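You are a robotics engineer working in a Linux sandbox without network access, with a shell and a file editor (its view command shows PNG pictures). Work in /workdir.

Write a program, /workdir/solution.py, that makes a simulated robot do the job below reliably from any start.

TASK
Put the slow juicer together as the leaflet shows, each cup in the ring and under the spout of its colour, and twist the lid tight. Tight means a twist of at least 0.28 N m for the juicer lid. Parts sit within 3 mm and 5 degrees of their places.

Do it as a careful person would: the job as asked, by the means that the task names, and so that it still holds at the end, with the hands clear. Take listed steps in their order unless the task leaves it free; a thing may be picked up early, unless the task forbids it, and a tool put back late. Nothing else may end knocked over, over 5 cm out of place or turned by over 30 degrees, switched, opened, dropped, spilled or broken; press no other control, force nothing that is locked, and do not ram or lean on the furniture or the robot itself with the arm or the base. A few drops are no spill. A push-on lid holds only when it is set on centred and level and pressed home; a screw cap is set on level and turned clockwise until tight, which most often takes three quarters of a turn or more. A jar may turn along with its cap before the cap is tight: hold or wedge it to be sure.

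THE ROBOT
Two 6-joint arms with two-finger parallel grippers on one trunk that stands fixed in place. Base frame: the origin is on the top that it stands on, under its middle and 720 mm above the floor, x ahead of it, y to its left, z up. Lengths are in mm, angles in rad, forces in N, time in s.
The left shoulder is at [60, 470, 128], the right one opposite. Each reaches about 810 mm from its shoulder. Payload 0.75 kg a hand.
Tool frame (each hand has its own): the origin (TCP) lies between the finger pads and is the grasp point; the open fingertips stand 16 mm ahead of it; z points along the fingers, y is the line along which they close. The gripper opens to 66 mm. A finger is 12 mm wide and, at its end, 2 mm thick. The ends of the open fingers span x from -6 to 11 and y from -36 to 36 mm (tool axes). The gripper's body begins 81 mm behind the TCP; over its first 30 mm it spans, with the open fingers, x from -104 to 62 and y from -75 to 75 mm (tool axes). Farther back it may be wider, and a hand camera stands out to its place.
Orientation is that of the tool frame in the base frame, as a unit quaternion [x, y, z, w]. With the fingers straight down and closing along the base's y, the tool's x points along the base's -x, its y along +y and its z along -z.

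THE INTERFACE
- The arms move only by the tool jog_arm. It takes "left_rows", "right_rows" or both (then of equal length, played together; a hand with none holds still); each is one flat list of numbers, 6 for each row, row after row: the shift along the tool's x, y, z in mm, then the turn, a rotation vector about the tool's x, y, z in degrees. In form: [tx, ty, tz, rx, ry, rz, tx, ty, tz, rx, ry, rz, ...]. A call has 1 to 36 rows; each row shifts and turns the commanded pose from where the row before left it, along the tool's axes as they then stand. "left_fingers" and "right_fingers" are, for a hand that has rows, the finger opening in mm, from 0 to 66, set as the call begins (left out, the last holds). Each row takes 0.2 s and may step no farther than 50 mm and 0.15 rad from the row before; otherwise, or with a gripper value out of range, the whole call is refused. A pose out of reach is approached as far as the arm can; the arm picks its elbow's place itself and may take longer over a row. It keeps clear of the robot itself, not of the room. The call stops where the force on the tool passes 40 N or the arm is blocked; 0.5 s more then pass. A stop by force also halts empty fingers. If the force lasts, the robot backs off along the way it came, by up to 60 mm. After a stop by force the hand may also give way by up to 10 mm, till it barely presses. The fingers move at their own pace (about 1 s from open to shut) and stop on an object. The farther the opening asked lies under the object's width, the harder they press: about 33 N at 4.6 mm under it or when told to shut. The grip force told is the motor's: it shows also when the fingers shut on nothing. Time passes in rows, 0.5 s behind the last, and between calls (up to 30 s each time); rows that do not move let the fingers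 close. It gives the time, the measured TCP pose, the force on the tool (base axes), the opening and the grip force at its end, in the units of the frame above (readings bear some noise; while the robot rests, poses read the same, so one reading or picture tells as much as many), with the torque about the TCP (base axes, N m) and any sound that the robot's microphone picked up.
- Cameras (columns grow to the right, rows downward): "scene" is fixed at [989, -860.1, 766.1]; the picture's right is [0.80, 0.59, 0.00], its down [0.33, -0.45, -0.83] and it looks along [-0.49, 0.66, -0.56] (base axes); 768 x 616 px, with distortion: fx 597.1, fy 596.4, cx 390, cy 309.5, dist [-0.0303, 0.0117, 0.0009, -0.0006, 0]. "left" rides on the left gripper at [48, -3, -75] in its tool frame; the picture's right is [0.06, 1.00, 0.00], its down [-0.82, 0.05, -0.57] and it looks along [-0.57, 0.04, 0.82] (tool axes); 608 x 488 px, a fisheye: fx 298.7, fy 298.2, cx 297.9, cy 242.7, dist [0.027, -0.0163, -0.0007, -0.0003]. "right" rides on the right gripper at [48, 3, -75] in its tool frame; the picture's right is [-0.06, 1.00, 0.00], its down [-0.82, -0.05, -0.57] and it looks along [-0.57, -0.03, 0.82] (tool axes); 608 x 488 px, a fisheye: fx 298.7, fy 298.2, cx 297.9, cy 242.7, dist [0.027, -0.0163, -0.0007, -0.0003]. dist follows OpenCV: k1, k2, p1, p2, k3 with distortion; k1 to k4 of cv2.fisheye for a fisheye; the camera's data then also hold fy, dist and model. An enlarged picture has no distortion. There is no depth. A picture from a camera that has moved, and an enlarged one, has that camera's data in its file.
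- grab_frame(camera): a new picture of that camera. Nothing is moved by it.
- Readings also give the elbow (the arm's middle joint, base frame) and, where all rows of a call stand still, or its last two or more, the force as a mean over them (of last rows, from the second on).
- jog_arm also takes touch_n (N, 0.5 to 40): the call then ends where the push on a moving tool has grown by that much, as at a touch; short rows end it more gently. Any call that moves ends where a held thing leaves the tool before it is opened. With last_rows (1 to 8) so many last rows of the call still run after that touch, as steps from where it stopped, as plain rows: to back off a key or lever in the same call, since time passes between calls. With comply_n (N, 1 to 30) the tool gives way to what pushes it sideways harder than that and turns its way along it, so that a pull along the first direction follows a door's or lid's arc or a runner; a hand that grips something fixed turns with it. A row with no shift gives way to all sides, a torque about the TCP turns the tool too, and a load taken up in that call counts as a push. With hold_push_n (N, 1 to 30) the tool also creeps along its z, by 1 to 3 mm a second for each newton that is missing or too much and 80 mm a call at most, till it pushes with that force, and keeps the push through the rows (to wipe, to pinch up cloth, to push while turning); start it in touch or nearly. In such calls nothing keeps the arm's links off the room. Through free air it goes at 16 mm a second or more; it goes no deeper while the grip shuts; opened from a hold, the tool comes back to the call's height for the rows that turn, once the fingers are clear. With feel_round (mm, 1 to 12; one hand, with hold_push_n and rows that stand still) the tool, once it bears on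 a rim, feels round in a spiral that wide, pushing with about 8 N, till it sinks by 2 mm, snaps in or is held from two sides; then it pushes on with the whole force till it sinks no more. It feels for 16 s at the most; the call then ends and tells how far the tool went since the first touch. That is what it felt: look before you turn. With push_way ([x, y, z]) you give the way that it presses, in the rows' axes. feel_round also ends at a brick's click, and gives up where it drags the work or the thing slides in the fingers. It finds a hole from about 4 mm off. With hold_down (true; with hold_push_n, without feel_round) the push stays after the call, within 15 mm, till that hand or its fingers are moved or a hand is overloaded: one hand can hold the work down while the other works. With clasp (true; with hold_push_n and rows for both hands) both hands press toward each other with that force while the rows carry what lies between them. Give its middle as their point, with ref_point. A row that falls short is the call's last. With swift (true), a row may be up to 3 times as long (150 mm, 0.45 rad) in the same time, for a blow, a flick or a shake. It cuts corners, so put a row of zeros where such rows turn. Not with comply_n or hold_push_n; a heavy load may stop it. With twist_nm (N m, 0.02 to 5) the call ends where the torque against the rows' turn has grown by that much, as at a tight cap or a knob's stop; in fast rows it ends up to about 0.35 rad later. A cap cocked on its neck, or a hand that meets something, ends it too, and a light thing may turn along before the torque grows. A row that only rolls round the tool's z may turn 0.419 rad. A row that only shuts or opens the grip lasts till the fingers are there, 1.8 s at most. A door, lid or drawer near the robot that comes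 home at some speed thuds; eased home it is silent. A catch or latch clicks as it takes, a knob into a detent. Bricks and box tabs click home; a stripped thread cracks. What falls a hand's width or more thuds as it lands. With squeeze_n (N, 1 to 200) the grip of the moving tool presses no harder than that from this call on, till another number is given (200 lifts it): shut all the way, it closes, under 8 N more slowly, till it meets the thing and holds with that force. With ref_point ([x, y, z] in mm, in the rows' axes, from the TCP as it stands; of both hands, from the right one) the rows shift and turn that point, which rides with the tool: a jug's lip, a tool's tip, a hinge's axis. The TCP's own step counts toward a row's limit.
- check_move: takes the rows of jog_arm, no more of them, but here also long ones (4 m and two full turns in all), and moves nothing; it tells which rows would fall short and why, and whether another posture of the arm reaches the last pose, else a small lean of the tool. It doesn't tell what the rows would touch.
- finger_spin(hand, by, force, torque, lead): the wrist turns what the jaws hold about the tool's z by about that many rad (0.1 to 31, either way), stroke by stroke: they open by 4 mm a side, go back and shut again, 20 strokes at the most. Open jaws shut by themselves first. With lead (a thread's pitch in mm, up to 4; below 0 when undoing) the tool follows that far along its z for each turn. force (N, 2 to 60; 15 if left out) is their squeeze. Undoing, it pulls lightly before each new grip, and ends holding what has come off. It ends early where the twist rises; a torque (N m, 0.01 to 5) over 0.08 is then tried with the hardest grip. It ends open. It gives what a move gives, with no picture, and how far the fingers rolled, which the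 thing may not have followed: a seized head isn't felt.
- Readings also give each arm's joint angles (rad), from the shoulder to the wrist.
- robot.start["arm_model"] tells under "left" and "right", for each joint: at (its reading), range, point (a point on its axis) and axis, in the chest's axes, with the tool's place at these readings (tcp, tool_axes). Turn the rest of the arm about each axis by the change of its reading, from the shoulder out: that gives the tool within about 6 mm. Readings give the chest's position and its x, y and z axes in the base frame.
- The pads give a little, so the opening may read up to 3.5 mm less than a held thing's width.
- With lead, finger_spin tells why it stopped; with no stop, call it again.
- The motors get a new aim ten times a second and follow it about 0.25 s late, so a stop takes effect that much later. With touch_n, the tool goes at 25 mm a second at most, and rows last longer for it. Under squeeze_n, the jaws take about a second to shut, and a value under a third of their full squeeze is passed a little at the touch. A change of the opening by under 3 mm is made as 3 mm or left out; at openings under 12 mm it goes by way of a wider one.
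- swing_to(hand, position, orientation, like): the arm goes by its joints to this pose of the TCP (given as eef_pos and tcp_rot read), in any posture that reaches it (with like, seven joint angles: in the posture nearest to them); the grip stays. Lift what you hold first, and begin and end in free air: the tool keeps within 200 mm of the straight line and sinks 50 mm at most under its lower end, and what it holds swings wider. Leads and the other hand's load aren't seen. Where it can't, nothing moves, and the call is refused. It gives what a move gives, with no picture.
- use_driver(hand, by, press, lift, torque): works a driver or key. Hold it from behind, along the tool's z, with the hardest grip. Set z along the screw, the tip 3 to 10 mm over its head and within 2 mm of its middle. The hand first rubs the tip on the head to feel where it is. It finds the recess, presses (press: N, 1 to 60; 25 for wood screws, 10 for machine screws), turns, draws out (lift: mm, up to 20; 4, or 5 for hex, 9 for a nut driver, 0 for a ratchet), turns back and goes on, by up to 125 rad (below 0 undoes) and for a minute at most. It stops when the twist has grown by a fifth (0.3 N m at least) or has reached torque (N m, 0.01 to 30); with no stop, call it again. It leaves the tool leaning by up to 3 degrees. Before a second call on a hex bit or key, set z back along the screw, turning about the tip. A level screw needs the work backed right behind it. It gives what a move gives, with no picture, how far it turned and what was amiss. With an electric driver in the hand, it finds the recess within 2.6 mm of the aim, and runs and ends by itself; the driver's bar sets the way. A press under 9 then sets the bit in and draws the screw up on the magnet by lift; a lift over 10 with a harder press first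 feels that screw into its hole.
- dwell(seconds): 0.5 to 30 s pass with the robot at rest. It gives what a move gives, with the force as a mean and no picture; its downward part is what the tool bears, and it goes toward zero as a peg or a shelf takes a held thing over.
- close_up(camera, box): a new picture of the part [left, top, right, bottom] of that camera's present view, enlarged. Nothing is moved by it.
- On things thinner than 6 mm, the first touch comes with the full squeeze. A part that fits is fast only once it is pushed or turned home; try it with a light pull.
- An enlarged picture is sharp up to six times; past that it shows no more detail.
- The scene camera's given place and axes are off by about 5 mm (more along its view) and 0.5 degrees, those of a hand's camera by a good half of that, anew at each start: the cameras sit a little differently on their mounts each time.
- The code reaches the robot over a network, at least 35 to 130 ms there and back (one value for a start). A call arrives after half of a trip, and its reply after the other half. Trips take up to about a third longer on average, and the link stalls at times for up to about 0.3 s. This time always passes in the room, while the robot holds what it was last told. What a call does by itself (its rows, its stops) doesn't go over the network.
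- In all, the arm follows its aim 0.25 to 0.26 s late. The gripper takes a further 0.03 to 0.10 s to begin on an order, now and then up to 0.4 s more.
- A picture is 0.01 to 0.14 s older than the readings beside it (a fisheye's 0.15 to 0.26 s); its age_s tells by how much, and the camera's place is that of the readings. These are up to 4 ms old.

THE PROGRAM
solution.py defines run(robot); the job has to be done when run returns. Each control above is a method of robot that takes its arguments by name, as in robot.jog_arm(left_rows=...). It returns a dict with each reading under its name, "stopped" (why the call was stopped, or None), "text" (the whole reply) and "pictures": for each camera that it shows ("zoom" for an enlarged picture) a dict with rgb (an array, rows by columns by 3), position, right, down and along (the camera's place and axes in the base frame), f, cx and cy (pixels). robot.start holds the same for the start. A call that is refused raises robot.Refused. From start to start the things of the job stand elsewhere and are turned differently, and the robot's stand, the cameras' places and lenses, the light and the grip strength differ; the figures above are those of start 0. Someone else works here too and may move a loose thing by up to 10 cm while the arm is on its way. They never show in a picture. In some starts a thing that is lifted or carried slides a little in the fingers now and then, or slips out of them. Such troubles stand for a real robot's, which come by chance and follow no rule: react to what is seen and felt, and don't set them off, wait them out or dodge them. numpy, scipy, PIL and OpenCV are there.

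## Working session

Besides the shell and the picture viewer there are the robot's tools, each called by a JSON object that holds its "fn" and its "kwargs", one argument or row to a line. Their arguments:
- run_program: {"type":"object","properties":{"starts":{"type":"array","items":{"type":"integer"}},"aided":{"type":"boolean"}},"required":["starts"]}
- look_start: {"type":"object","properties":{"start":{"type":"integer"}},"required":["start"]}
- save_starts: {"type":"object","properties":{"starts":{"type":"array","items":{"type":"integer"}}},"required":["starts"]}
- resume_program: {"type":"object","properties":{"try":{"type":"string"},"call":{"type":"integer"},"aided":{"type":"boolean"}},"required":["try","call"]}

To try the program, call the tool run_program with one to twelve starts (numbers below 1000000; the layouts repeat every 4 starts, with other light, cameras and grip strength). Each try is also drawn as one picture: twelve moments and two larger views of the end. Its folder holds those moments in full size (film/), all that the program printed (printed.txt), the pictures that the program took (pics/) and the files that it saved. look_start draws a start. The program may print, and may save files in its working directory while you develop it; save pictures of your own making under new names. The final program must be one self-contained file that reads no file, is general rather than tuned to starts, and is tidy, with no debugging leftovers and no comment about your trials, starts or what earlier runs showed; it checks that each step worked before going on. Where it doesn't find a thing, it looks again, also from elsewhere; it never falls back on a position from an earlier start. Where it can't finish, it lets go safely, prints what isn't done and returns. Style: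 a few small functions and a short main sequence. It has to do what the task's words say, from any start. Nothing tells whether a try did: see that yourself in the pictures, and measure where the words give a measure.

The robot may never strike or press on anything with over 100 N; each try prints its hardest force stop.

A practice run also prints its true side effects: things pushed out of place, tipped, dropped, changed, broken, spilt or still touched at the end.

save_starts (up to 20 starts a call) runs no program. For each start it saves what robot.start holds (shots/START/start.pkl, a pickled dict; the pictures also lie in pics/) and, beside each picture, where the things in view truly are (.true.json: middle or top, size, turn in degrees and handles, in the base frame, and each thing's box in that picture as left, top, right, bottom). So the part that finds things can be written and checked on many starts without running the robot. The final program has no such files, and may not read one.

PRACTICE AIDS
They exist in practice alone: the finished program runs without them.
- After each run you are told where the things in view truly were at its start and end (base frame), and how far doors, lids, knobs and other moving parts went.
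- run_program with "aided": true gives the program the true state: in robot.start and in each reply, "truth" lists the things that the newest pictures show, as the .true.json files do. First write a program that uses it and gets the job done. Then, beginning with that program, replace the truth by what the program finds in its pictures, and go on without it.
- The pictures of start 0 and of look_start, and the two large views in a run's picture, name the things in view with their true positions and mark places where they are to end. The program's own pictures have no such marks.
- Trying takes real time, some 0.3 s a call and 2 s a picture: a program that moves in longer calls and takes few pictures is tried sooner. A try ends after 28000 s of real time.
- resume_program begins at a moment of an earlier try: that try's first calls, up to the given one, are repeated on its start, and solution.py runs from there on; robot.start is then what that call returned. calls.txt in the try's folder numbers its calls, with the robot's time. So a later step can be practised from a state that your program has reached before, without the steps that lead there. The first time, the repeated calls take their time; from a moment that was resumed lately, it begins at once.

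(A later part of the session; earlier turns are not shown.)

```bash
cd /workdir; cat dev/p1*.py dev/p2*.py dev/p3*.py
```

```text
"""Assemble the slow juicer: cups, drum, strainer, auger, lid (twisted tight), pusher.

Lengths are in mm.  A pose is a 4 x 4 matrix; a part's origin is the middle of its foot, z up.
The arms' readings are too rough for the fits, so every grasp and placement is steered by
fitting edge models of the parts to enlarged pictures of the scene camera and the hand cameras.
"""
from itertools import product

import cv2
import numpy as np
from scipy.spatial import ConvexHull
from scipy.spatial.transform import Rotation

UP = np.array([0.0, 0.0, 1.0])
DEG = np.pi / 180


# ---------------------------------------------------------------- poses

def pose(p=(0, 0, 0), turn=(0, 0, 0)):
    T = np.eye(4)
    T[:3, :3] = Rotation.from_rotvec(turn).as_matrix()
    T[:3, 3] = p
    return T


def about(point, turn, shift=(0, 0, 0)):
    """The motion that turns about a point and then shifts."""
    return pose(np.add(point, shift), turn) @ pose(-np.asarray(point, float))


def apply(T, points):
    return np.asarray(points, float) @ T[:3, :3].T + T[:3, 3]


def inv(T):
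    return np.linalg.inv(T)


def norm(v):
    return np.linalg.norm(v, axis=-1)


def unit(v):
    return v / np.maximum(norm(v)[..., None], 1e-9)


def rotvec(T):
    return Rotation.from_matrix(T[:3, :3]).as_rotvec()


def twist(T):
    """A small motion as six numbers: mm and degrees."""
    return np.r_[T[:3, 3], rotvec(T) / DEG]


def motion(numbers):
    return pose(numbers[:3], numbers[3:] * DEG)


def heading(v):
    return np.arctan2(v[1], v[0])


def wrap(angle):
    return (angle + np.pi) % (2 * np.pi) - np.pi


def lean(T):
    return np.arccos(np.clip(T[2, 2], -1, 1))


# ---------------------------------------------------------------- shapes

class Shape:
    """Edges to look for (points, tangents, cone sides) and the solids that hide edges.

    `bulk` lists the (radius, height) of cylinders that enclose it, the widest first.  A shape is
    `handed` if its turn about z matters; `orange` and `grey` are spots of those colours."""

    def __init__(self, *bulk, handed=False):
        self.bulk, self.handed = bulk, handed
        self.radius = bulk[0][0] if bulk else 0
        self.points, self.tangents = np.zeros((0, 3)), np.zeros((0, 3))
        self.sides, self.cones, self.hulls = [], [], []
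        self.orange, self.grey = np.zeros((0, 3)), np.zeros((0, 3))

    def path(self, corners, spacing=3.0):
        corners = np.asarray(corners, float)
        run = np.r_[0, np.cumsum(norm(np.diff(corners, axis=0)))]
        count = max(int(run[-1] / spacing), 1)
        at = (np.arange(count) + 0.5) * run[-1] / count
        leg = np.searchsorted(run, at) - 1
        along = unit(corners[leg + 1] - corners[leg])
        self.points = np.r_[self.points, corners[leg] + along * (at - run[leg])[:, None]]
        self.tangents = np.r_[self.tangents, along]
        return self

    def circles(self, *circles, x=0.0, span=(0, 360)):
        for r, z in circles:
            self.path(ring(r, z, x, 200, span), np.clip(r / 8, 1.5, 4))
        return self

    def walls(self, *profile):
        """Turned surfaces whose outline is an edge."""
        self.sides += [(*a, *b) for a, b in zip(profile, profile[1:])]
        return self

    def solid(self, *profile):
        """Turned surfaces that can't be seen through."""
        self.cones += [(*a, *b) for a, b in zip(profile, profile[1:])]
        return self

    def block(self, corners):
        self.hulls.append(ConvexHull(corners).equations)
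        return self

    def edges(self, eye):
        """Edge points and their tangents, as seen from a point in the shape's frame."""
        points, tangents = [self.points], [self.tangents]
        for r0, z0, r1, z1 in self.sides:
            cos = (r0 + (r1 - r0) / (z1 - z0) * (eye[2] - z0)) / max(norm(eye[:2]), 1e-6)
            if abs(cos) >= 1:
                continue
            count = max(int(abs(z1 - z0) / 2.5), 1)
            share = (np.arange(count)[:, None] + 0.5) / count
            for a in heading(eye) + np.array([1, -1]) * np.arccos(cos):
                low = np.array([r0 * np.cos(a), r0 * np.sin(a), z0])
                high = np.array([r1 * np.cos(a), r1 * np.sin(a), z1])
                points.append(low + share * (high - low))
                tangents.append(np.tile(unit(high - low), (count, 1)))
        return np.concatenate(points), np.concatenate(tangents)

    def hides(self, points, eye):
        """Which of the points lie behind the shape's solids (all in the shape's frame)."""
        far = norm(eye - points)
        ray = unit(eye - points)
        hidden = np.zeros(len(points), bool)
        with np.errstate(divide="ignore", invalid="ignore"):
            for r0, z0, r1, z1 in self.cones:
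                if z0 == z1:
                    t = (z0 - points[:, 2]) / ray[:, 2]
                    r = norm(points[:, :2] + t[:, None] * ray[:, :2])
                    hidden |= (t > 1) & (t < far) & ((r - r0) * (r - r1) < 0)
                    continue
                slope = (r1 - r0) / (z1 - z0)
                r, grow = r0 + slope * (points[:, 2] - z0), slope * ray[:, 2]
                a = (ray[:, :2] ** 2).sum(1) - grow ** 2
                b = (ray[:, :2] * points[:, :2]).sum(1) - r * grow
                root = np.sqrt(b * b - a * ((points[:, :2] ** 2).sum(1) - r * r))
                for t in ((-b - root) / a, (-b + root) / a):
                    z = points[:, 2] + t * ray[:, 2]
                    hidden |= (t > 1) & (t < far) & ((z - z0) * (z - z1) < 0)
            for faces in self.hulls:
                rate = ray @ faces[:, :3].T + 1e-12
                t = -(points @ faces[:, :3].T + faces[:, 3]) / rate
                enter = np.where(rate < 0, t, 1).max(1)
                leave = np.where(rate > 0, t, np.inf).min(1)
                hidden |= np.maximum(enter, 1) < np.minimum(leave, far)
        return hidden


class Body:
    def __init__(self, shape, T=None, name=""):
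        self.shape, self.T, self.name = shape, T, name


def box(x, y, z):
    return np.array([(a, b, c) for a in x for b in y for c in z], float)


def ring(r, z, x=0.0, count=24, span=(0, 360)):
    a = np.linspace(*span, count) * DEG
    return np.c_[x + r * np.cos(a), r * np.sin(a), z + 0 * a]


RING_X = 108.0          # the orange ring and spout lie along -x, the grey ones along +x
BOARD_Z = 8.0


def cup_shape(colour):
    shape = (Shape((29, 95)).circles((24.6, 0), (29, 95), (26.9, 95)).walls((25.6, 1), (29, 95))
             .solid((0, 0), (24.6, 0), (25.5, 1), (28.9, 95)))
    setattr(shape, colour, np.r_[ring(26.5, 25), ring(27.5, 50), ring(28.5, 75), ring(26, 85)])
    return shape


def drum_shape():
    shape = (Shape((62, 85), handed=True)
             .circles((60.5, 0), (61.9, 85), (58.9, 85), (14.8, 14), (10.4, 14), (16.2, 4.4))
             .walls((61.9, 3), (61.9, 85)).solid((16, 4), (16, 11), (14.6, 14), (10.4, 14)))
    for way in (1, -1):
        shape.block(box((62 * way, 103 * way), (-9.6, 9.6), (4, 18)))
        shape.path(box([103 * way], (-7.4, 7.4), (6.2, 15.8))[[0, 1, 3, 2, 0]], 2)
        for _, y, z in box([0], (-9.8, 9.8), (4, 18)):
            shape.path(box((62 * way, 103 * way), [y], [z]), 2)
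    shape.grey = box(range(68, 100, 5), (-4, 4), [19])
    shape.orange = shape.grey * [-1, 1, 1]
    return shape


def strainer_shape():
    return (Shape((58, 75)).circles((58, 75), (51, 75), (58, 66), (51, 66), (29.6, 0), (30, 8))
            .walls((30.5, 9), (52.3, 66))
            .solid((17, 0), (29.6, 0), (30, 8), (52.2, 66), (58, 66), (58, 75), (51, 75), (51, 66)))


def auger_shape():
    return (Shape((41, 63), (9, 85)).circles((8.8, 84.3), (9, 63), (36.3, 59.9), (21, 0))
            .walls((9, 63), (9, 84)).walls((21, 0), (36.3, 59.9))
            .solid((0, 0), (21, 0), (36.3, 59.9), (9, 63), (9, 84.5), (0, 84.5)))


def lid_shape():
    return (Shape((66.5, 31), (25, 85))
            .circles((66.4, 0.2), (66.4, 12.2), (24.5, 84.9), (20.6, 84.9), (24.5, 30.2))
            .walls((24.5, 31), (24.5, 84)).walls((66.4, 0.5), (66.4, 12))
            .solid((66.3, 0.2), (66.3, 12.2)))


def pusher_shape():
    return (Shape((27, 58), (16, 84)).circles((19.4, 0.7), (27, 53.6), (26.8, 57.6), (15.5, 83.3), (15.9, 73.1))
            .walls((19.6, 2), (19.6, 53)).walls((11, 60), (11, 72)).walls((16, 74), (16, 82))
            .solid((0, 0), (19.4, 0.7), (19.5, 53.6), (27, 53.6), (26.8, 57.6), (11, 58), (11, 73.1),
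                   (15.9, 73.1), (15.5, 83.3), (0, 83.3)))


def motor_shape():
    shape = (Shape((69, 134), (8, 173), handed=True).circles((66.1, 11.2), (68.5, 111.8), (67.8, 124.1))
             .walls((66.2, 12), (68.4, 111)).walls((6.8, 126), (6.8, 168))
             .solid((66, 11.2), (68.3, 111.8), (67.7, 124), (0, 124)))
    for span in ((11.5, 168.5), (191.5, 348.5)):
        shape.circles((63.35, 133.7), (67.75, 133.7), span=span)
    for x in (-RING_X, RING_X):
        shape.circles((31.1, 17.1), (27.5, 17.1), x=x)
    corner = ring(50, 11.3, 92, 7, (0, 90)) + [0, 19, 0]
    half = np.r_[corner, corner[::-1] * [-1, 1, 1]]
    shape.path(np.r_[half, half * [-1, -1, 1], half[:1]], 5)
    shape.orange, shape.grey = ring(29.3, 17, -RING_X), ring(29.3, 17, RING_X)
    return shape


def finger_edges(width):
    """The fingers' outline as their own camera sees it (tool frame)."""
    shape, y = Shape(), width / 2
    for side in ([1, 1, 1], [1, -1, 1]):
        shape.path(np.array([(9.1, y - 0.25, 16), (-0.5, y - 0.25, 16), (-19.4, y + 4.8, -40)]) * side, 1.2)
        shape.path(np.array([(9.1, y + 1.4, 16), (17.2, y + 16.7, -22)]) * side, 1.2)
    return shape


def gripper_blocks(width):
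    """Corners of convex blocks that make up a gripper (tool frame); the fingers come first."""
    y = width / 2
    finger = np.r_[box((-2, 10), (y, y + 2), [16]), box((-15, 18), (y + 2, y + 18), [-22]),
                   box((-26, 24), (y + 4, y + 38), [-48]), box((-30, 28), (y + 4, y + 42), [-81])]
    return [finger, finger * [1, -1, 1], box((-30, 35), (-75, 75), (-111, -81)),
            box((-104, -30), (-25, 25), (-125, -81)), box((35, 62), (-20, 20), (-111, -90)),
            box((-35, 35), (-40, 40), (-230, -111))]


SHAPES = {"motor": motor_shape(), "strainer": strainer_shape(), "lid": lid_shape(),
          "drum": drum_shape(), "juice cup": cup_shape("orange"), "pulp cup": cup_shape("grey"),
          "pusher": pusher_shape(), "auger": auger_shape()}
```

```bash
cd /workdir; cat dev/p4*.py dev/p5*.py
```

```text
# ---------------------------------------------------------------- pictures and model fitting

class View:
    """A picture with its camera's lens and pose (x right, y down, z along)."""

    def __init__(self, picture):
        self.T = np.eye(4)
        axes = np.column_stack([picture[k] for k in ("right", "down", "along")])
        self.T[:3, :3] = Rotation.from_matrix(axes).as_matrix()
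        self.T[:3, 3] = picture["position"]
        self.focal = np.array([picture["f"], picture.get("fy", picture["f"])])
        self.middle = np.array([picture["cx"], picture["cy"]])
        self.model, self.dist = picture.get("model"), picture.get("dist")
        self.rgb = np.asarray(picture["rgb"])
        self.size = np.array(self.rgb.shape[1::-1])
        self.tone = np.log(self.rgb.astype(np.float32) + 40)      # brings out dark edges
        self.blurs, self.maps = {}, {}

    def project(self, points):
        p = (np.asarray(points, float) - self.T[:3, 3]) @ self.T[:3, :3]
        if self.model == "fisheye":
            off = np.arctan2(norm(p[..., :2]), p[..., 2])
            bent = np.minimum(off, 1.5) ** 2
            flat = unit(p[..., :2]) * (off * np.polyval([*self.dist[::-1], 1], bent))[..., None]
            return self.middle + self.focal * flat
        flat = p[..., :2] / np.maximum(p[..., 2:], 1e-3)
        if self.dist is not None:
            k1, k2, p1, p2, k3 = self.dist
            x, y = flat[..., 0], flat[..., 1]
            rr = np.minimum(x * x + y * y, 2)
            skew = np.stack([2 * p1 * x * y + p2 * (rr + 2 * x * x),
                             p1 * (rr + 2 * y * y) + 2 * p2 * x * y], -1)
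            flat = flat * np.polyval([k3, k2, k1, 1], rr)[..., None] + skew
        return self.middle + self.focal * flat

    def shows(self, pixels, margin=4):
        inside = ((pixels > margin) & (pixels < self.size - 1 - margin)).all(-1)
        if self.model == "fisheye":
            inside &= norm((pixels - self.middle) / self.focal) < 1.08
        return inside

    def sample(self, pixels, blur):
        """Blurred tones at an array (a, b, 2) of pixels."""
        level = 2 ** (round(2 * np.log2(blur)) / 2)
        if level not in self.blurs:
            self.blurs[level] = cv2.GaussianBlur(self.tone, (0, 0), level)
        return cv2.remap(self.blurs[level], pixels.astype(np.float32), None, cv2.INTER_LINEAR,
                         borderMode=cv2.BORDER_REPLICATE)

    def edge_strength(self, pixels, normals, grain):
        """How clear an edge with these normals lies within `grain` pixels of the pixels."""
        scale = 2 ** (round(2 * np.log2(max(grain, 1))) / 2)
        if scale not in self.maps:
            small = cv2.resize(self.tone, None, None, 1 / scale, 1 / scale, cv2.INTER_AREA)
            du, dv = (cv2.Sobel(cv2.GaussianBlur(small, (0, 0), 0.7), -1, *order) / 6
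                      for order in ((1, 0), (0, 1)))
            rises = [norm(du * np.cos(a) + dv * np.sin(a)) for a in np.arange(8, dtype="f") * np.pi / 8]
            maps = [np.maximum(rise - rises[k - 4], 0) for k, rise in enumerate(rises)]
            maps = [m / (m + 0.08) for m in maps]
            maps = [(m + cv2.dilate(m, np.ones((3, 3)))) / 2 - cv2.GaussianBlur(m, (0, 0), 4) for m in maps]
            self.maps[scale] = np.pad(maps, ((0, 0), (1, 1), (1, 1)))
        maps = self.maps[scale]
        way = np.rint(heading(normals.T) * 8 / np.pi).astype(int) % 8
        cells = np.clip((pixels + 0.5) / scale + 1, 0, np.array(maps.shape[:0:-1]) - 1).astype(int)
        return maps[way, cells[..., 1], cells[..., 0]]


def visible_edges(view, body, others):
    """The body's edge points that the view shows: places, pixels and normals in the picture."""
    eye = view.T[:3, 3]
    points, tangents = body.shape.edges(apply(inv(body.T), eye))
    points, tangents = apply(body.T, points), tangents @ body.T[:3, :3].T
    keep = view.shows(view.project(points))
    for other in others:
        if keep.any():
            back = inv(other.T)
            keep[keep] = ~other.shape.hides(apply(back, points[keep]), apply(back, eye))
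    points, tangents = points[keep], tangents[keep]
    pixels = view.project(points)
    along = unit(view.project(points + 0.1 * tangents) - pixels)
    return points, pixels, along[:, ::-1] * [1, -1]


class Freedom:
    """Views and bodies that may move as one: by `shift` mm, and by `turn` degrees about a pivot."""

    def __init__(self, members, pivot, shift, turn):
        self.members, self.pivot = members, np.array(pivot, float)
        self.spread = np.r_[np.ones(3) * shift, np.ones(3) * turn * DEG]
        self.moved = np.zeros(6)

    def flow(self, view, body, points, lens):
        """How the body's points move in the picture, for each of the six ways to move."""
        sign = (body in self.members) - (view in self.members)
        turning = np.cross((points - self.pivot)[:, None], lens)
        return sign * np.concatenate([lens, turning], 2) * self.spread

    def move(self, amount):
        step = amount * self.spread
        for member in self.members:
            member.T = about(self.pivot, step[3:], step[:3]) @ member.T
        self.pivot, self.moved = self.pivot + step[:3], self.moved + amount


class Sighting:
    """A body's edges in a view; `zoom` is in pixels per mm, `flow` in pixels per freedom."""

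    def __init__(self, view, body, others, freedoms):
        self.view, self.body = view, body
        points, self.pixels, self.normals = visible_edges(view, body, others)
        lens = np.stack([(view.project(points + 0.1 * axis) - self.pixels) / 0.1 for axis in np.eye(3)], 2)
        self.count = len(points)
        self.zoom = np.median(norm(lens)) if self.count else 0
        self.flow = np.concatenate([f.flow(view, body, points, lens) for f in freedoms], 2)

    def crossings(self, step):
        """Place (in steps) and strength of the picture's edges across each of the model's points."""
        ticks = np.arange(-9, 10)
        across = self.pixels[:, None] + self.normals[:, None] * step * ticks[:, None]
        along = (self.normals[:, ::-1] * [1, -1])[:, None] * max(step, 1.5)
        tone = sum(self.view.sample(across + k * along, max(0.7 * step, 0.7)) for k in (-1, 0, 1)) / 3
        rise = norm(tone[:, 2:] - tone[:, :-2]) * max(1, 1 / step)
        rise /= rise + 0.08
        low, mid, high = rise[:, :-2], rise[:, 1:-1], rise[:, 2:]
        top = (mid > low) & (mid >= high) & (mid > 0.2)
        return ticks[2:-2] + top * 0.5 * (high - low) / np.maximum(2 * mid - low - high, 1e-6), top * mid

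    def match(self):
        """The share of the model's points that lie on an edge; nan if it is out of sight."""
        if self.count < 12:
            return np.nan
        place, strength = self.crossings(max(self.zoom / 8, 0.5))
        return np.mean((strength * (abs(place) < 2)).max(1) > 0.25)


def search(sightings, moved, grain, rng):
    """The best of many random moves, drawn ever closer round the best ones so far."""
    picks = [rng.permutation(s.count)[:int(5 * s.count ** 0.5)] for s in sightings]
    flow = np.concatenate([s.flow[pick] / s.zoom / grain for s, pick in zip(sightings, picks)])
    cover = np.linalg.inv(np.eye(len(moved)) + np.einsum("nia,nib->ab", flow, flow) / len(flow) / 150)
    best = 0 * moved
    for draws in (3000, 1000, 700, 700, 700):
        tries = best + rng.standard_normal((draws, len(best))) @ np.linalg.cholesky(cover).T
        tries[0] = best
        score = sum(s.view.edge_strength(s.pixels[pick] + np.tensordot(tries, s.flow[pick], (1, 2)),
                                         s.normals[pick], grain * s.zoom).sum(1)
                    for s, pick in zip(sightings, picks))
        elite = tries[np.argsort(0.002 * ((tries + moved) ** 2).sum(1) - score / len(flow))[:25]]
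        best = elite[0]
        cover = 0.6 * (elite - best).T @ (elite - best) / len(elite) + 0.1 * cover
    return best


def settle(sightings, moved, grain):
    """Least squares on the edges near the model's, in a window that narrows."""
    steps = [max(grain * s.zoom, 0.5) for s in sightings]
    place, strength = map(np.concatenate, zip(*(s.crossings(step) for s, step in zip(sightings, steps))))
    slopes = np.concatenate([np.einsum("ni,nia->na", s.normals, s.flow) / step
                             for s, step in zip(sightings, steps)])
    amount = 0 * moved
    for width in (2, 2, 1.5, 1.5, 1.2, 1.2):
        miss = place - (slopes @ amount)[:, None]
        share = strength ** 2 * np.exp(-0.5 * (miss / width) ** 2)
        share /= (share.sum(1, keepdims=True) + 0.1) * (3 * width) ** 2
        matrix = np.eye(len(amount)) + slopes.T @ (slopes * share.sum(1, keepdims=True))
        amount = amount + np.linalg.solve(matrix, slopes.T @ (share * miss).sum(1) - moved - amount)
    return amount


def fit(views, bodies, others, freedoms, reach, tries=1):
    """Move the freedoms till the bodies' edges lie on the pictures', from up to `reach` mm off.

    `others` only hide edges.  Returns each body's match in each view."""
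    def sight(everything=False):
        found = [Sighting(view, body, bodies + others, freedoms) for view in views for body in bodies]
        return [s for s in found if everything or s.count > 2 and s.flow.any()]

    def move(method, *details):
        sightings = sight()
        if sightings:
            amount = method(sightings, np.concatenate([f.moved for f in freedoms]), *details)
            for freedom, part in zip(freedoms, amount.reshape(-1, 6)):
                freedom.move(part)

    movers = freedoms + [member for f in freedoms for member in f.members]
    start, results = [dict(vars(thing)) for thing in movers], []
    for seed in range(tries):
        for thing, state in zip(movers, start):
            vars(thing).update(state)
        for grain in reach / 16 / 2 ** np.arange(6):
            if grain > 0.3:
                move(search, grain, np.random.default_rng(seed))
            if grain > 0.15:
                move(settle, 0.8 * grain)
        for _ in range(2):
            move(settle, 0.125)
        score = sum(np.nan_to_num(s.match() - 0.4) * s.count ** 0.5 for s in sight())
        results.append((score, [dict(vars(thing)) for thing in movers]))
    for thing, state in zip(movers, max(results, key=lambda result: result[0])[1]):
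        vars(thing).update(state)
    return np.reshape([s.match() for s in sight(True)], (len(views), len(bodies)))


# ---------------------------------------------------------------- searching a picture for a part

def edge_maps(view, blur):
    """Edge strength across each of 8 directions, less what all directions have in common."""
    tone = cv2.GaussianBlur(np.log(view.rgb.astype(np.float32) + 40), (0, 0), blur)
    du, dv = (cv2.Sobel(tone, -1, *order) * blur / 4 for order in ((1, 0), (0, 1)))
    rises = [norm(du * np.cos(a) + dv * np.sin(a)) for a in np.arange(8, dtype="f") * np.pi / 8]
    maps = [np.maximum(rise - rises[k - 4], 0) for k, rise in enumerate(rises)]
    maps = [m / (m + 0.08) for m in maps]
    return np.array([cv2.dilate(m, np.ones((2 * round(blur) + 1,) * 2)) -
                     cv2.GaussianBlur(m, (0, 0), 6 * blur) for m in maps])


def lookup(view, table, points, *lead):
    """The entries of a picture-shaped table at the points' pixels; 0 outside the picture."""
    pixels = view.project(points)
    u, v = np.moveaxis(np.clip(np.rint(pixels), 0, view.size - 1).astype(int), -1, 0)
    return table[(*lead, v, u)] * view.shows(pixels, 1)


def colour_score(view, body, shifts, others=()):
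    """How well the body's orange and grey spots agree with the picture (-1 to 1), per shift."""
    red, blue = view.rgb[..., 0].astype(float), view.rgb[..., 2].astype(float)
    warmth = np.clip(((red - blue) / (red + blue + 20) - 0.22) * 5, -1, 1)
    spots = apply(body.T, np.r_[body.shape.orange, body.shape.grey])
    signs = np.r_[np.ones(len(body.shape.orange)), -np.ones(len(body.shape.grey))]
    for other in [body, *others]:
        back = inv(other.T)
        signs *= ~other.shape.hides(apply(back, spots), apply(back, view.T[:3, 3]))
    return lookup(view, warmth, spots + shifts[:, None]) @ signs / max(abs(signs).sum(), 1)


def scores(view, maps, body, shifts):
    """How well the body's edges match the picture when it is shifted by each of the shifts."""
    points, _, normals = visible_edges(view, body, [body])
    if len(points) < 20:
        return np.zeros(len(shifts))
    some = slice(None, None, len(points) // 150 + 1)
    bins = np.rint(np.arctan2(normals[some, 1], normals[some, 0]) * 8 / np.pi).astype(int) % 8
    return lookup(view, maps, points[some] + shifts[:, None], bins).mean(1)


def candidates(view, name, area, z, count):
    """The likeliest upright poses of a part with its foot at height z in ((x0, x1), (y0, y1))."""
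    shape = SHAPES[name]
    middle = np.r_[np.mean(area, axis=1), z]
    pixel = norm(middle - view.T[:3, 3]) / view.focal[0]
    maps = edge_maps(view, max(0.7, 1.1 / pixel))
    tile = box(np.arange(-39, 40, 3), np.arange(-39, 40, 3), [0])
    fine = box(np.arange(-3, 4, 1.5), np.arange(-3, 4, 1.5), [0])
    centres = box(*(np.arange(low + 39, high + 40, 81) for low, high in area), [z])
    places = (centres[:, None] + tile).reshape(-1, 3)
    rough = np.concatenate([scores(view, maps, Body(shape, pose(c)), tile) for c in centres])
    found = []
    for _ in range(3 * count):
        place = places[rough.argmax()]
        rough[norm(places - place) < 12] = -1
        options = []
        for yaw in np.arange(0, 360, 5 if shape.handed else 360) * DEG:
            body = Body(shape, pose(place, yaw * UP))
            score = scores(view, maps, body, fine)
            options.append((score.max(), pose(place + fine[score.argmax()], yaw * UP)))
        score, T = max(options, key=lambda option: option[0])
        tints = [(colour_score(view, Body(shape, turned), np.zeros((1, 3)))[0], turned)
                 for turned in (T, T @ pose(turn=np.pi * UP))]
        tint, T = max(tints, key=lambda option: option[0])
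        found.append((score + 0.1 * tint, T))
    return [T for _, T in sorted(found, key=lambda option: -option[0])[:count]]
```

```bash
cd /workdir; cat dev/p6*.py dev/x4.py dev/dbg.py
```

```text
# ---------------------------------------------------------------- arms

PAD = np.array([3.0, 0.0, 4.0])                                 # middle of the pads, in the tool frame
PLAY = np.array([0.004, 0.012, 0.008, 0.001, 0.001, 0.001])     # how far friction holds each joint back


class Trouble(Exception):
    """A step did not work out."""


def tool_pose(point, azimuth, tilt):
    """Pads at a point and closing level; the fingers lean from straight down towards `azimuth`."""
    return pose(point, azimuth * UP) @ pose(turn=(0, np.pi - tilt, 0)) @ pose(-PAD)


def raised(T, height):
    return pose(height * UP) @ T


def distance(a, b):
    """How far apart two poses are; a degree counts as 5 mm."""
    return max(norm(b[:3, 3] - a[:3, 3]), norm(rotvec(inv(a) @ b)) / DEG * 5)


def eased(count):
    share = np.arange(1, count + 1) / count
    return 0.4 * share + 0.3 * (1 - np.cos(np.pi * share))


def straight(a, b, pace):
    """Poses from a to b, about `pace` mm apart."""
    turn, shift = rotvec(b @ inv(a)), b[:3, 3] - a[:3, 3]
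    return [about(a[:3, 3], s * turn, s * shift) @ a for s in eased(int(distance(a, b) / pace) + 1)]


class Arm:
    """One arm.  `aim` is the commanded pose, `read` the pose that the motors tell, and `tool` the
    true pose as far as the pictures have shown it."""

    def __init__(self, robot, side):
        self.robot, self.side = robot, side
        model = robot.start["arm_model"][side]
        shoulder, elbow, wrist = np.array(model["point"])[[1, 3, 5]]
        self.shoulder = shoulder + robot.start["chest position"]
        self.upper, self.fore = norm(elbow - shoulder), norm(wrist - elbow)
        self.hand = norm(model["tcp"] - wrist)
        ahead = (elbow - shoulder)[:2] @ unit((wrist - shoulder)[:2])
        self.crook = np.arctan2(ahead, (elbow - shoulder)[2]) - model["at"][1]
        self.limits = np.delete(model["range"], 2, axis=0)
        self.held, self.in_hand, self.slack = None, None, np.zeros(6)
        self.matrix, self.pull, self.rest = np.eye(18), np.zeros(18), np.eye(4)
        self.take(robot.start)
        self.aim, self.seen = self.read.copy(), np.eye(4)
        self.camera = inv(self.read) @ View(robot.start["pictures"][side]).T

    def take(self, reply):
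        turn = Rotation.from_quat(reply[self.side + "_tcp_rot"]).as_rotvec()
        self.read = pose(reply[self.side + "_eef_pos"], turn)
        self.tool = self.read @ self.error(self.read)
        self.width = reply[self.side + "_width"]
        self.force = np.array(reply[self.side + "_contact_force"])
        self.torque = np.array(reply[self.side + "_ft_torque"])
        if self.held:
            self.held.T = self.tool @ self.in_hand

    def flaws(self, T):
        """How the tool would be off at T by a usual error of each joint, its base and its mount."""
        q = self.joints(T)
        moved = [self.forward(q + turn) for turn in np.diag([0.02, 0.02, 0.02, 0.03, 0.03, 0.05])]
        moved += [motion(numbers) @ T for numbers in np.diag([6, 6, 3, 0.3, 0.3, 0.3])]
        moved += [T @ motion(numbers) for numbers in np.diag([2, 2, 2, 1, 1, 1])]
        return np.column_stack([twist(inv(self.forward(q)) @ other) for other in moved])

    def error(self, T):
        """Where the tool is expected to be, seen from the pose T that the motors tell."""
        return motion(self.flaws(T) @ np.linalg.solve(self.matrix, self.pull)) @ self.rest

    def learn(self, tool):
        """Take in the true pose of the tool, as pictures have shown it."""
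        weight = min(distance(self.seen, self.read) / 150, 1) / np.array([2, 2, 2, 0.5, 0.5, 0.5]) ** 2
        flaws, error = self.flaws(self.read), inv(self.read) @ tool
        self.matrix = self.matrix + flaws.T * weight @ flaws
        self.pull = self.pull + flaws.T * weight @ twist(error)
        self.rest = self.rest @ inv(self.error(self.read)) @ error
        self.tool, self.seen = tool, self.read

    @property
    def doubt(self):
        """By how many mm `tool` may be off: it grows with the way gone since the last look."""
        return min(0.5 + 0.025 * distance(self.seen, self.read), 6)

    def forward(self, q):
        waist = Rotation.from_rotvec(q[0] * UP)
        fore = waist * Rotation.from_rotvec((0, q[1] + q[2], 0))
        hand = fore * Rotation.from_euler("ZYZ", q[3:])
        upper = waist * Rotation.from_rotvec((0, q[1] + self.crook, 0))
        reach = upper.apply(self.upper * UP) + fore.apply(self.fore * UP) + hand.apply(self.hand * UP)
        return pose(self.shoulder + reach, hand.as_rotvec())

    def wrist(self, T):
        return T[:3, 3] - self.hand * T[:3, 2] - self.shoulder

    def joints(self, T):
        """Joint angles for a tool pose; the wrist always bends the same way, so it never flips."""
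        wrist = self.wrist(T)
        span = min(norm(wrist), self.upper + self.fore - 0.01)
        rise, bend = (np.arccos(np.clip((a * a + span * span - b * b) / (2 * a * span), -1, 1))
                      for a, b in ((self.upper, self.fore), (self.fore, self.upper)))
        line = np.arctan2(norm(wrist[:2]), wrist[2])
        R = Rotation.from_euler("ZY", (heading(wrist), line + bend)).as_matrix().T @ T[:3, :3]
        return np.array([heading(wrist), line - rise - self.crook, rise + bend + self.crook,
                         heading(R[:, 2]), lean(R), np.arctan2(R[2, 1], -R[2, 0])])

    def strain(self, T):
        """How awkward a tool pose is: 0 if easy, 1 or more at the edge of the reach."""
        q = self.joints(T)
        stretch = (norm(self.wrist(T)) - self.upper - self.fore + 70) / 45
        margin = np.minimum(q - self.limits[:, 0], self.limits[:, 1] - q).min()
        return max(0, stretch) ** 2 + max(0, 1.6 - margin / 0.3) ** 2 + max(0, 2 - q[4] / 0.25) ** 2

    def reaches(self, T):
        q = self.joints(T)
        return (norm(self.wrist(T)) < self.upper + self.fore - 2
                and (q > self.limits[:, 0]).all() and (q < self.limits[:, 1]).all())

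    def slack_after(self, aims):
        """On which side of its play (-1 to 1) each joint is driven after these commanded poses."""
        slack = self.slack
        for turn in np.diff([self.joints(T) for T in [self.aim, *aims]], axis=0):
            slack = np.clip(slack + turn / PLAY, -1, 1)
        return slack

    def play(self, aims, fingers=None, may_stop=False, **options):
        """Run through commanded poses; returns why the arm stopped early, if it may."""
        if not all(map(self.reaches, aims)):
            raise Trouble(f"a place is out of the {self.side} arm's reach")
        if fingers is not None:
            options[self.side + "_fingers"] = float(fingers)
        for first in range(0, len(aims), 36):
            poses = [self.aim, *aims[first:first + 36]]
            rows = np.ravel([twist(inv(a) @ b) for a, b in zip(poses, poses[1:])])
            reply = self.robot.jog_arm(**{self.side + "_rows": rows.round(4).tolist()}, **options)
            self.take(reply)
            self.slack = self.slack_after(poses) * (not reply["stopped"])
            self.aim = self.read.copy() if reply["stopped"] else poses[-1]
            if reply["stopped"] and not may_stop:
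                raise Trouble(reply["stopped"])
            if reply["stopped"]:
                return reply["stopped"]
        return None

    def grip(self, width, **options):
        self.play([self.aim] * 2, width, **options)

    def sweep(self, a, b, pace):
        """Poses from a to b with all joints turning evenly."""
        first = self.joints(a)
        turn = self.joints(b) - first
        coarse = [self.forward(first + s * turn) for s in np.linspace(0, 1, 9)]
        count = 8 * max(distance(p, q) for p, q in zip(coarse, coarse[1:])) / pace
        return [self.forward(first + s * turn) for s in eased(int(count) + 1)]

    def follow(self, path, **options):
        """Run through true poses of the tool, aiming off for the known errors, sag and friction."""
        q = self.joints(self.read)
        lag, slack, aims = self.joints(self.aim) - q - self.slack * PLAY, self.slack, []
        errors = [self.error(self.read), self.error(path[-1])]
        for share, T in zip(np.arange(1, len(path) + 1) / len(path), path):
            before = q
            q = self.joints(T @ inv(errors[0] @ motion(share * twist(inv(errors[0]) @ errors[1]))))
            slack = np.clip(slack + (q - before) / 0.002, -1, 1)
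            aims.append(self.forward(q + lag + slack * PLAY))
        if not all(map(self.reaches, path)):
            raise Trouble(f"a place is out of the {self.side} arm's reach")
        return self.play(aims, **options)

    def miss(self, T, goal, leeway):
        """By how many leeways a tool pose is off, where it matters: at the held part or the pads."""
        point = self.in_hand[:3, 3] if self.held else PAD
        return np.r_[apply(T, point) - apply(goal, point), rotvec(T @ inv(goal)) / DEG] / leeway

    def steer(self, goal, leeway, pace=4):
        """One short move towards a true pose.  The big joints jerk, above all when they turn back,
        so each is left alone if the others can do the job within the leeway."""
        q, error = self.joints(self.read), self.error(goal)

        def miss(turn):
            return self.miss(self.forward(q + turn) @ error, goal, leeway)

        slopes = np.column_stack([miss(turn) - miss(0) for turn in np.eye(6) * 1e-4]) / 1e-4
        options = []
        for big in product((0, 1), repeat=3):
            used, turn = np.r_[big, 1, 1, 1], np.zeros(6)
            for _ in range(2):
                turn -= np.linalg.solve((slopes * used).T @ (slopes * used) + 400 * np.eye(6),
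                                        (slopes * used).T @ miss(turn))
            cross = used * (np.sign(turn) - self.slack) * PLAY
            jerk = norm(slopes.T) * (0.0015 * used + 0.2 * abs(cross))
            options.append((norm(miss(turn)) ** 2 + norm(jerk) ** 2, turn, cross))
        _, turn, cross = min(options, key=lambda option: option[0])
        start, count = self.joints(self.aim), int(distance(self.tool, goal) / pace) + 1
        self.play([self.forward(start + cross + share * turn) for share in np.arange(1, count + 1) / count])
        note("   steer", turn * 1e3, cross[:3] * 1e3, (self.joints(self.read) - q) * 1e3, self.miss(self.tool, goal, 1))  #DBG

    def settle(self, goal, leeway, tries=8):
        """Steer till the tool is at a true pose, within the leeway."""
        for _ in range(tries):
            miss = self.miss(self.tool, goal, leeway)
            if max(norm(miss[:2]), abs(miss[2]), norm(miss[3:]) / 2) < 1:
                return
            self.steer(goal, leeway)




def run(robot):
    rng = np.random.default_rng(1)
    arms = {side: Arm(robot, side) for side in ("left", "right")}
    lee = np.array([0.4, 0.4, 2, 0.6, 0.6, 5])
    for side, az, tilt, top in (("left", -62, 62, 330), ("right", 60, 50, 330), ("left", -72, 75, 370)):
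        arm = arms[side]
        if arm.held is None:
            arm.play(straight(arm.aim, raised(arm.aim, 330 - arm.aim[2, 3]), 28))
        goal = tool_pose([480, -30, top], az * DEG, tilt * DEG)
        arm.held, arm.in_hand = Body(None), inv(goal) @ pose([480, -30, top - 70])
        arm.follow(arm.sweep(arm.tool, goal, 25))
        note("TRAVEL", side, arm.miss(arm.tool, goal, 1), arm.joints(goal))
        arm.settle(goal, lee)
        note("DESCEND")
        for k in range(7):
            goal = raised(goal, -12)
            arm.steer(goal, lee * 2)
        for k in range(6):
            goal = pose(rng.normal(0, 1.2, 3) * [1, 1, 0]) @ goal
            goal[2, 3] = arm.tool[2, 3]
            note("TRIM")
            arm.settle(goal, lee)
        note("SMALL")
        for k in range(4):
            goal = raised(goal, -4)
            arm.steer(goal, lee)
        note("UP")
        goal = raised(goal, 10)
        arm.settle(goal, lee)
        note("DOWN")
        for k in range(4):
            goal = raised(goal, -4)
            arm.steer(goal, lee)
        goal = raised(goal, 50)
        arm.follow(straight(arm.tool, goal, 8))
        note("LIFT", arm.miss(arm.tool, goal, 1))
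        goal = tool_pose(arm.shoulder + [250, 0, 200], 0, 10 * DEG)
        arm.follow(arm.sweep(arm.tool, goal, 25))
        note("PARK", arm.miss(arm.tool, goal, 1))


# ---- development only
import pickle, time, os, traceback
np.set_printoptions(precision=1,suppress=True,linewidth=220)
_LOG=[None]; _REC=[]; _ROB=[None]
def note(*a):
    if _LOG[0] is None: _LOG[0]=open('log.txt','w')
    r=_ROB[0]
    print(f"[{r.n if r else 0}|{r.t if r else 0:.0f}]",*[f"{x:.2f}" if isinstance(x,(float,np.floating)) else x for x in a],file=_LOG[0],flush=True)
def show(world,views,bodies,others,match,rides,freedoms):
    r=_ROB[0]; ims=[]
    for v in views.values():
        im=cv2.cvtColor(v.rgb,cv2.COLOR_RGB2BGR); k=640/im.shape[1]; im=cv2.resize(im,(640,512),interpolation=cv2.INTER_AREA)
        for i,b in enumerate(bodies):
            for p in (visible_edges(v,b,list(bodies)+list(others))[1]+.5)*k-.5: cv2.circle(im,(int(p[0]*16),int(p[1]*16)),14,(255,0,255) if i==0 else (0,255,0),-1,cv2.LINE_AA,4)
        ims.append(im)
    cv2.putText(ims[0],str(r.n),(5,25),0,0.9,(0,255,255),2)
    cv2.imwrite(f'look{r.n:04d}.jpg',np.hstack(ims),[1,88])
    b=bodies[0]; t=r.truth.get(b.name); m=r.truth.get('motor')
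    pc=lambda x:'--' if np.isnan(x) else f'{x*99:.0f}'
    note(' look',b.name,'|'.join((a.side[0] if a else 's')+':'+','.join(pc(x) for x in row if not np.isnan(x) or x is row[0]) for a,row in zip(views,match)),'first',[pc(x) for x in match[:,0]],
         *[np.r_[(f.moved*f.spread)[:3],(f.moved*f.spread)[3:]/DEG] for f in [*rides,*freedoms][:4]],
         *(['est',apply(b.T,[0,0,b.shape.bulk[-1][1]/2])[:2]-world.parts['motor'].T[:2,3],round(b.T[2,3],1),round(lean(b.T)/DEG,1),'TRUE',np.subtract(t['centre'][:2],m['centre'][:2]),t['foot_top_z'][0],t.get('tilt')] if t and m else []))
def checkpoint(world,tag):
    r=_ROB[0]; note('CHECKPOINT',tag,r.n)
    st=dict(parts={n:p.T for n,p in world.parts.items()},mounted=[p.name for p in world.mounted],scene=world.scene.T,
            arms=[{k:v for k,v in vars(a).items() if k not in('robot','held')}|{'held':a.held and a.held.name} for a in world.arms])
    pickle.dump(st,open(f'state{r.n:04d}.pkl','wb'))
class Spy:
    def __init__(s,r): s.r=r; s.start=r.start; s.Refused=r.Refused; s.n=0; s.t=0; s.truth={}; s.keep('start',{},r.start)
    def keep(s,k,a,o):
        s.t=o.get('time_s',s.t)
        for t in o.get('truth') or []: s.truth[t['name'].replace('juicer ','')]=t
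        _REC.append((k,a,{x:({c:{y:z for y,z in p.items() if y!='rgb'} for c,p in v.items()} if x=='pictures' else v) for x,v in o.items()}))
    def __getattr__(s,k):
        def f(**a):
            o=getattr(s.r,k)(**a); s.n+=1; s.keep(k,a,o)
            if o.get('stopped'): note('STOPPED',o['stopped'])
            extra=[l for l in o['text'].split('\n') if l and not l.startswith(('left_','right_','chest','time_s','left joints','right joints','taken','truth','stops so far')) and 'times; it has' not in l and l!=o.get('stopped')]
            if extra: note('TEXT',str(extra)[:400])
            return o
        return f
_run=run
def run(robot):
    _ROB[0]=Spy(robot)
    try: _run(_ROB[0])
    except Exception as e: note('EXC',traceback.format_exc()); print('EXC',repr(e)[:150])
    finally: pickle.dump(_REC,open('rec.pkl','wb')); note('cpu',time.process_time())
```

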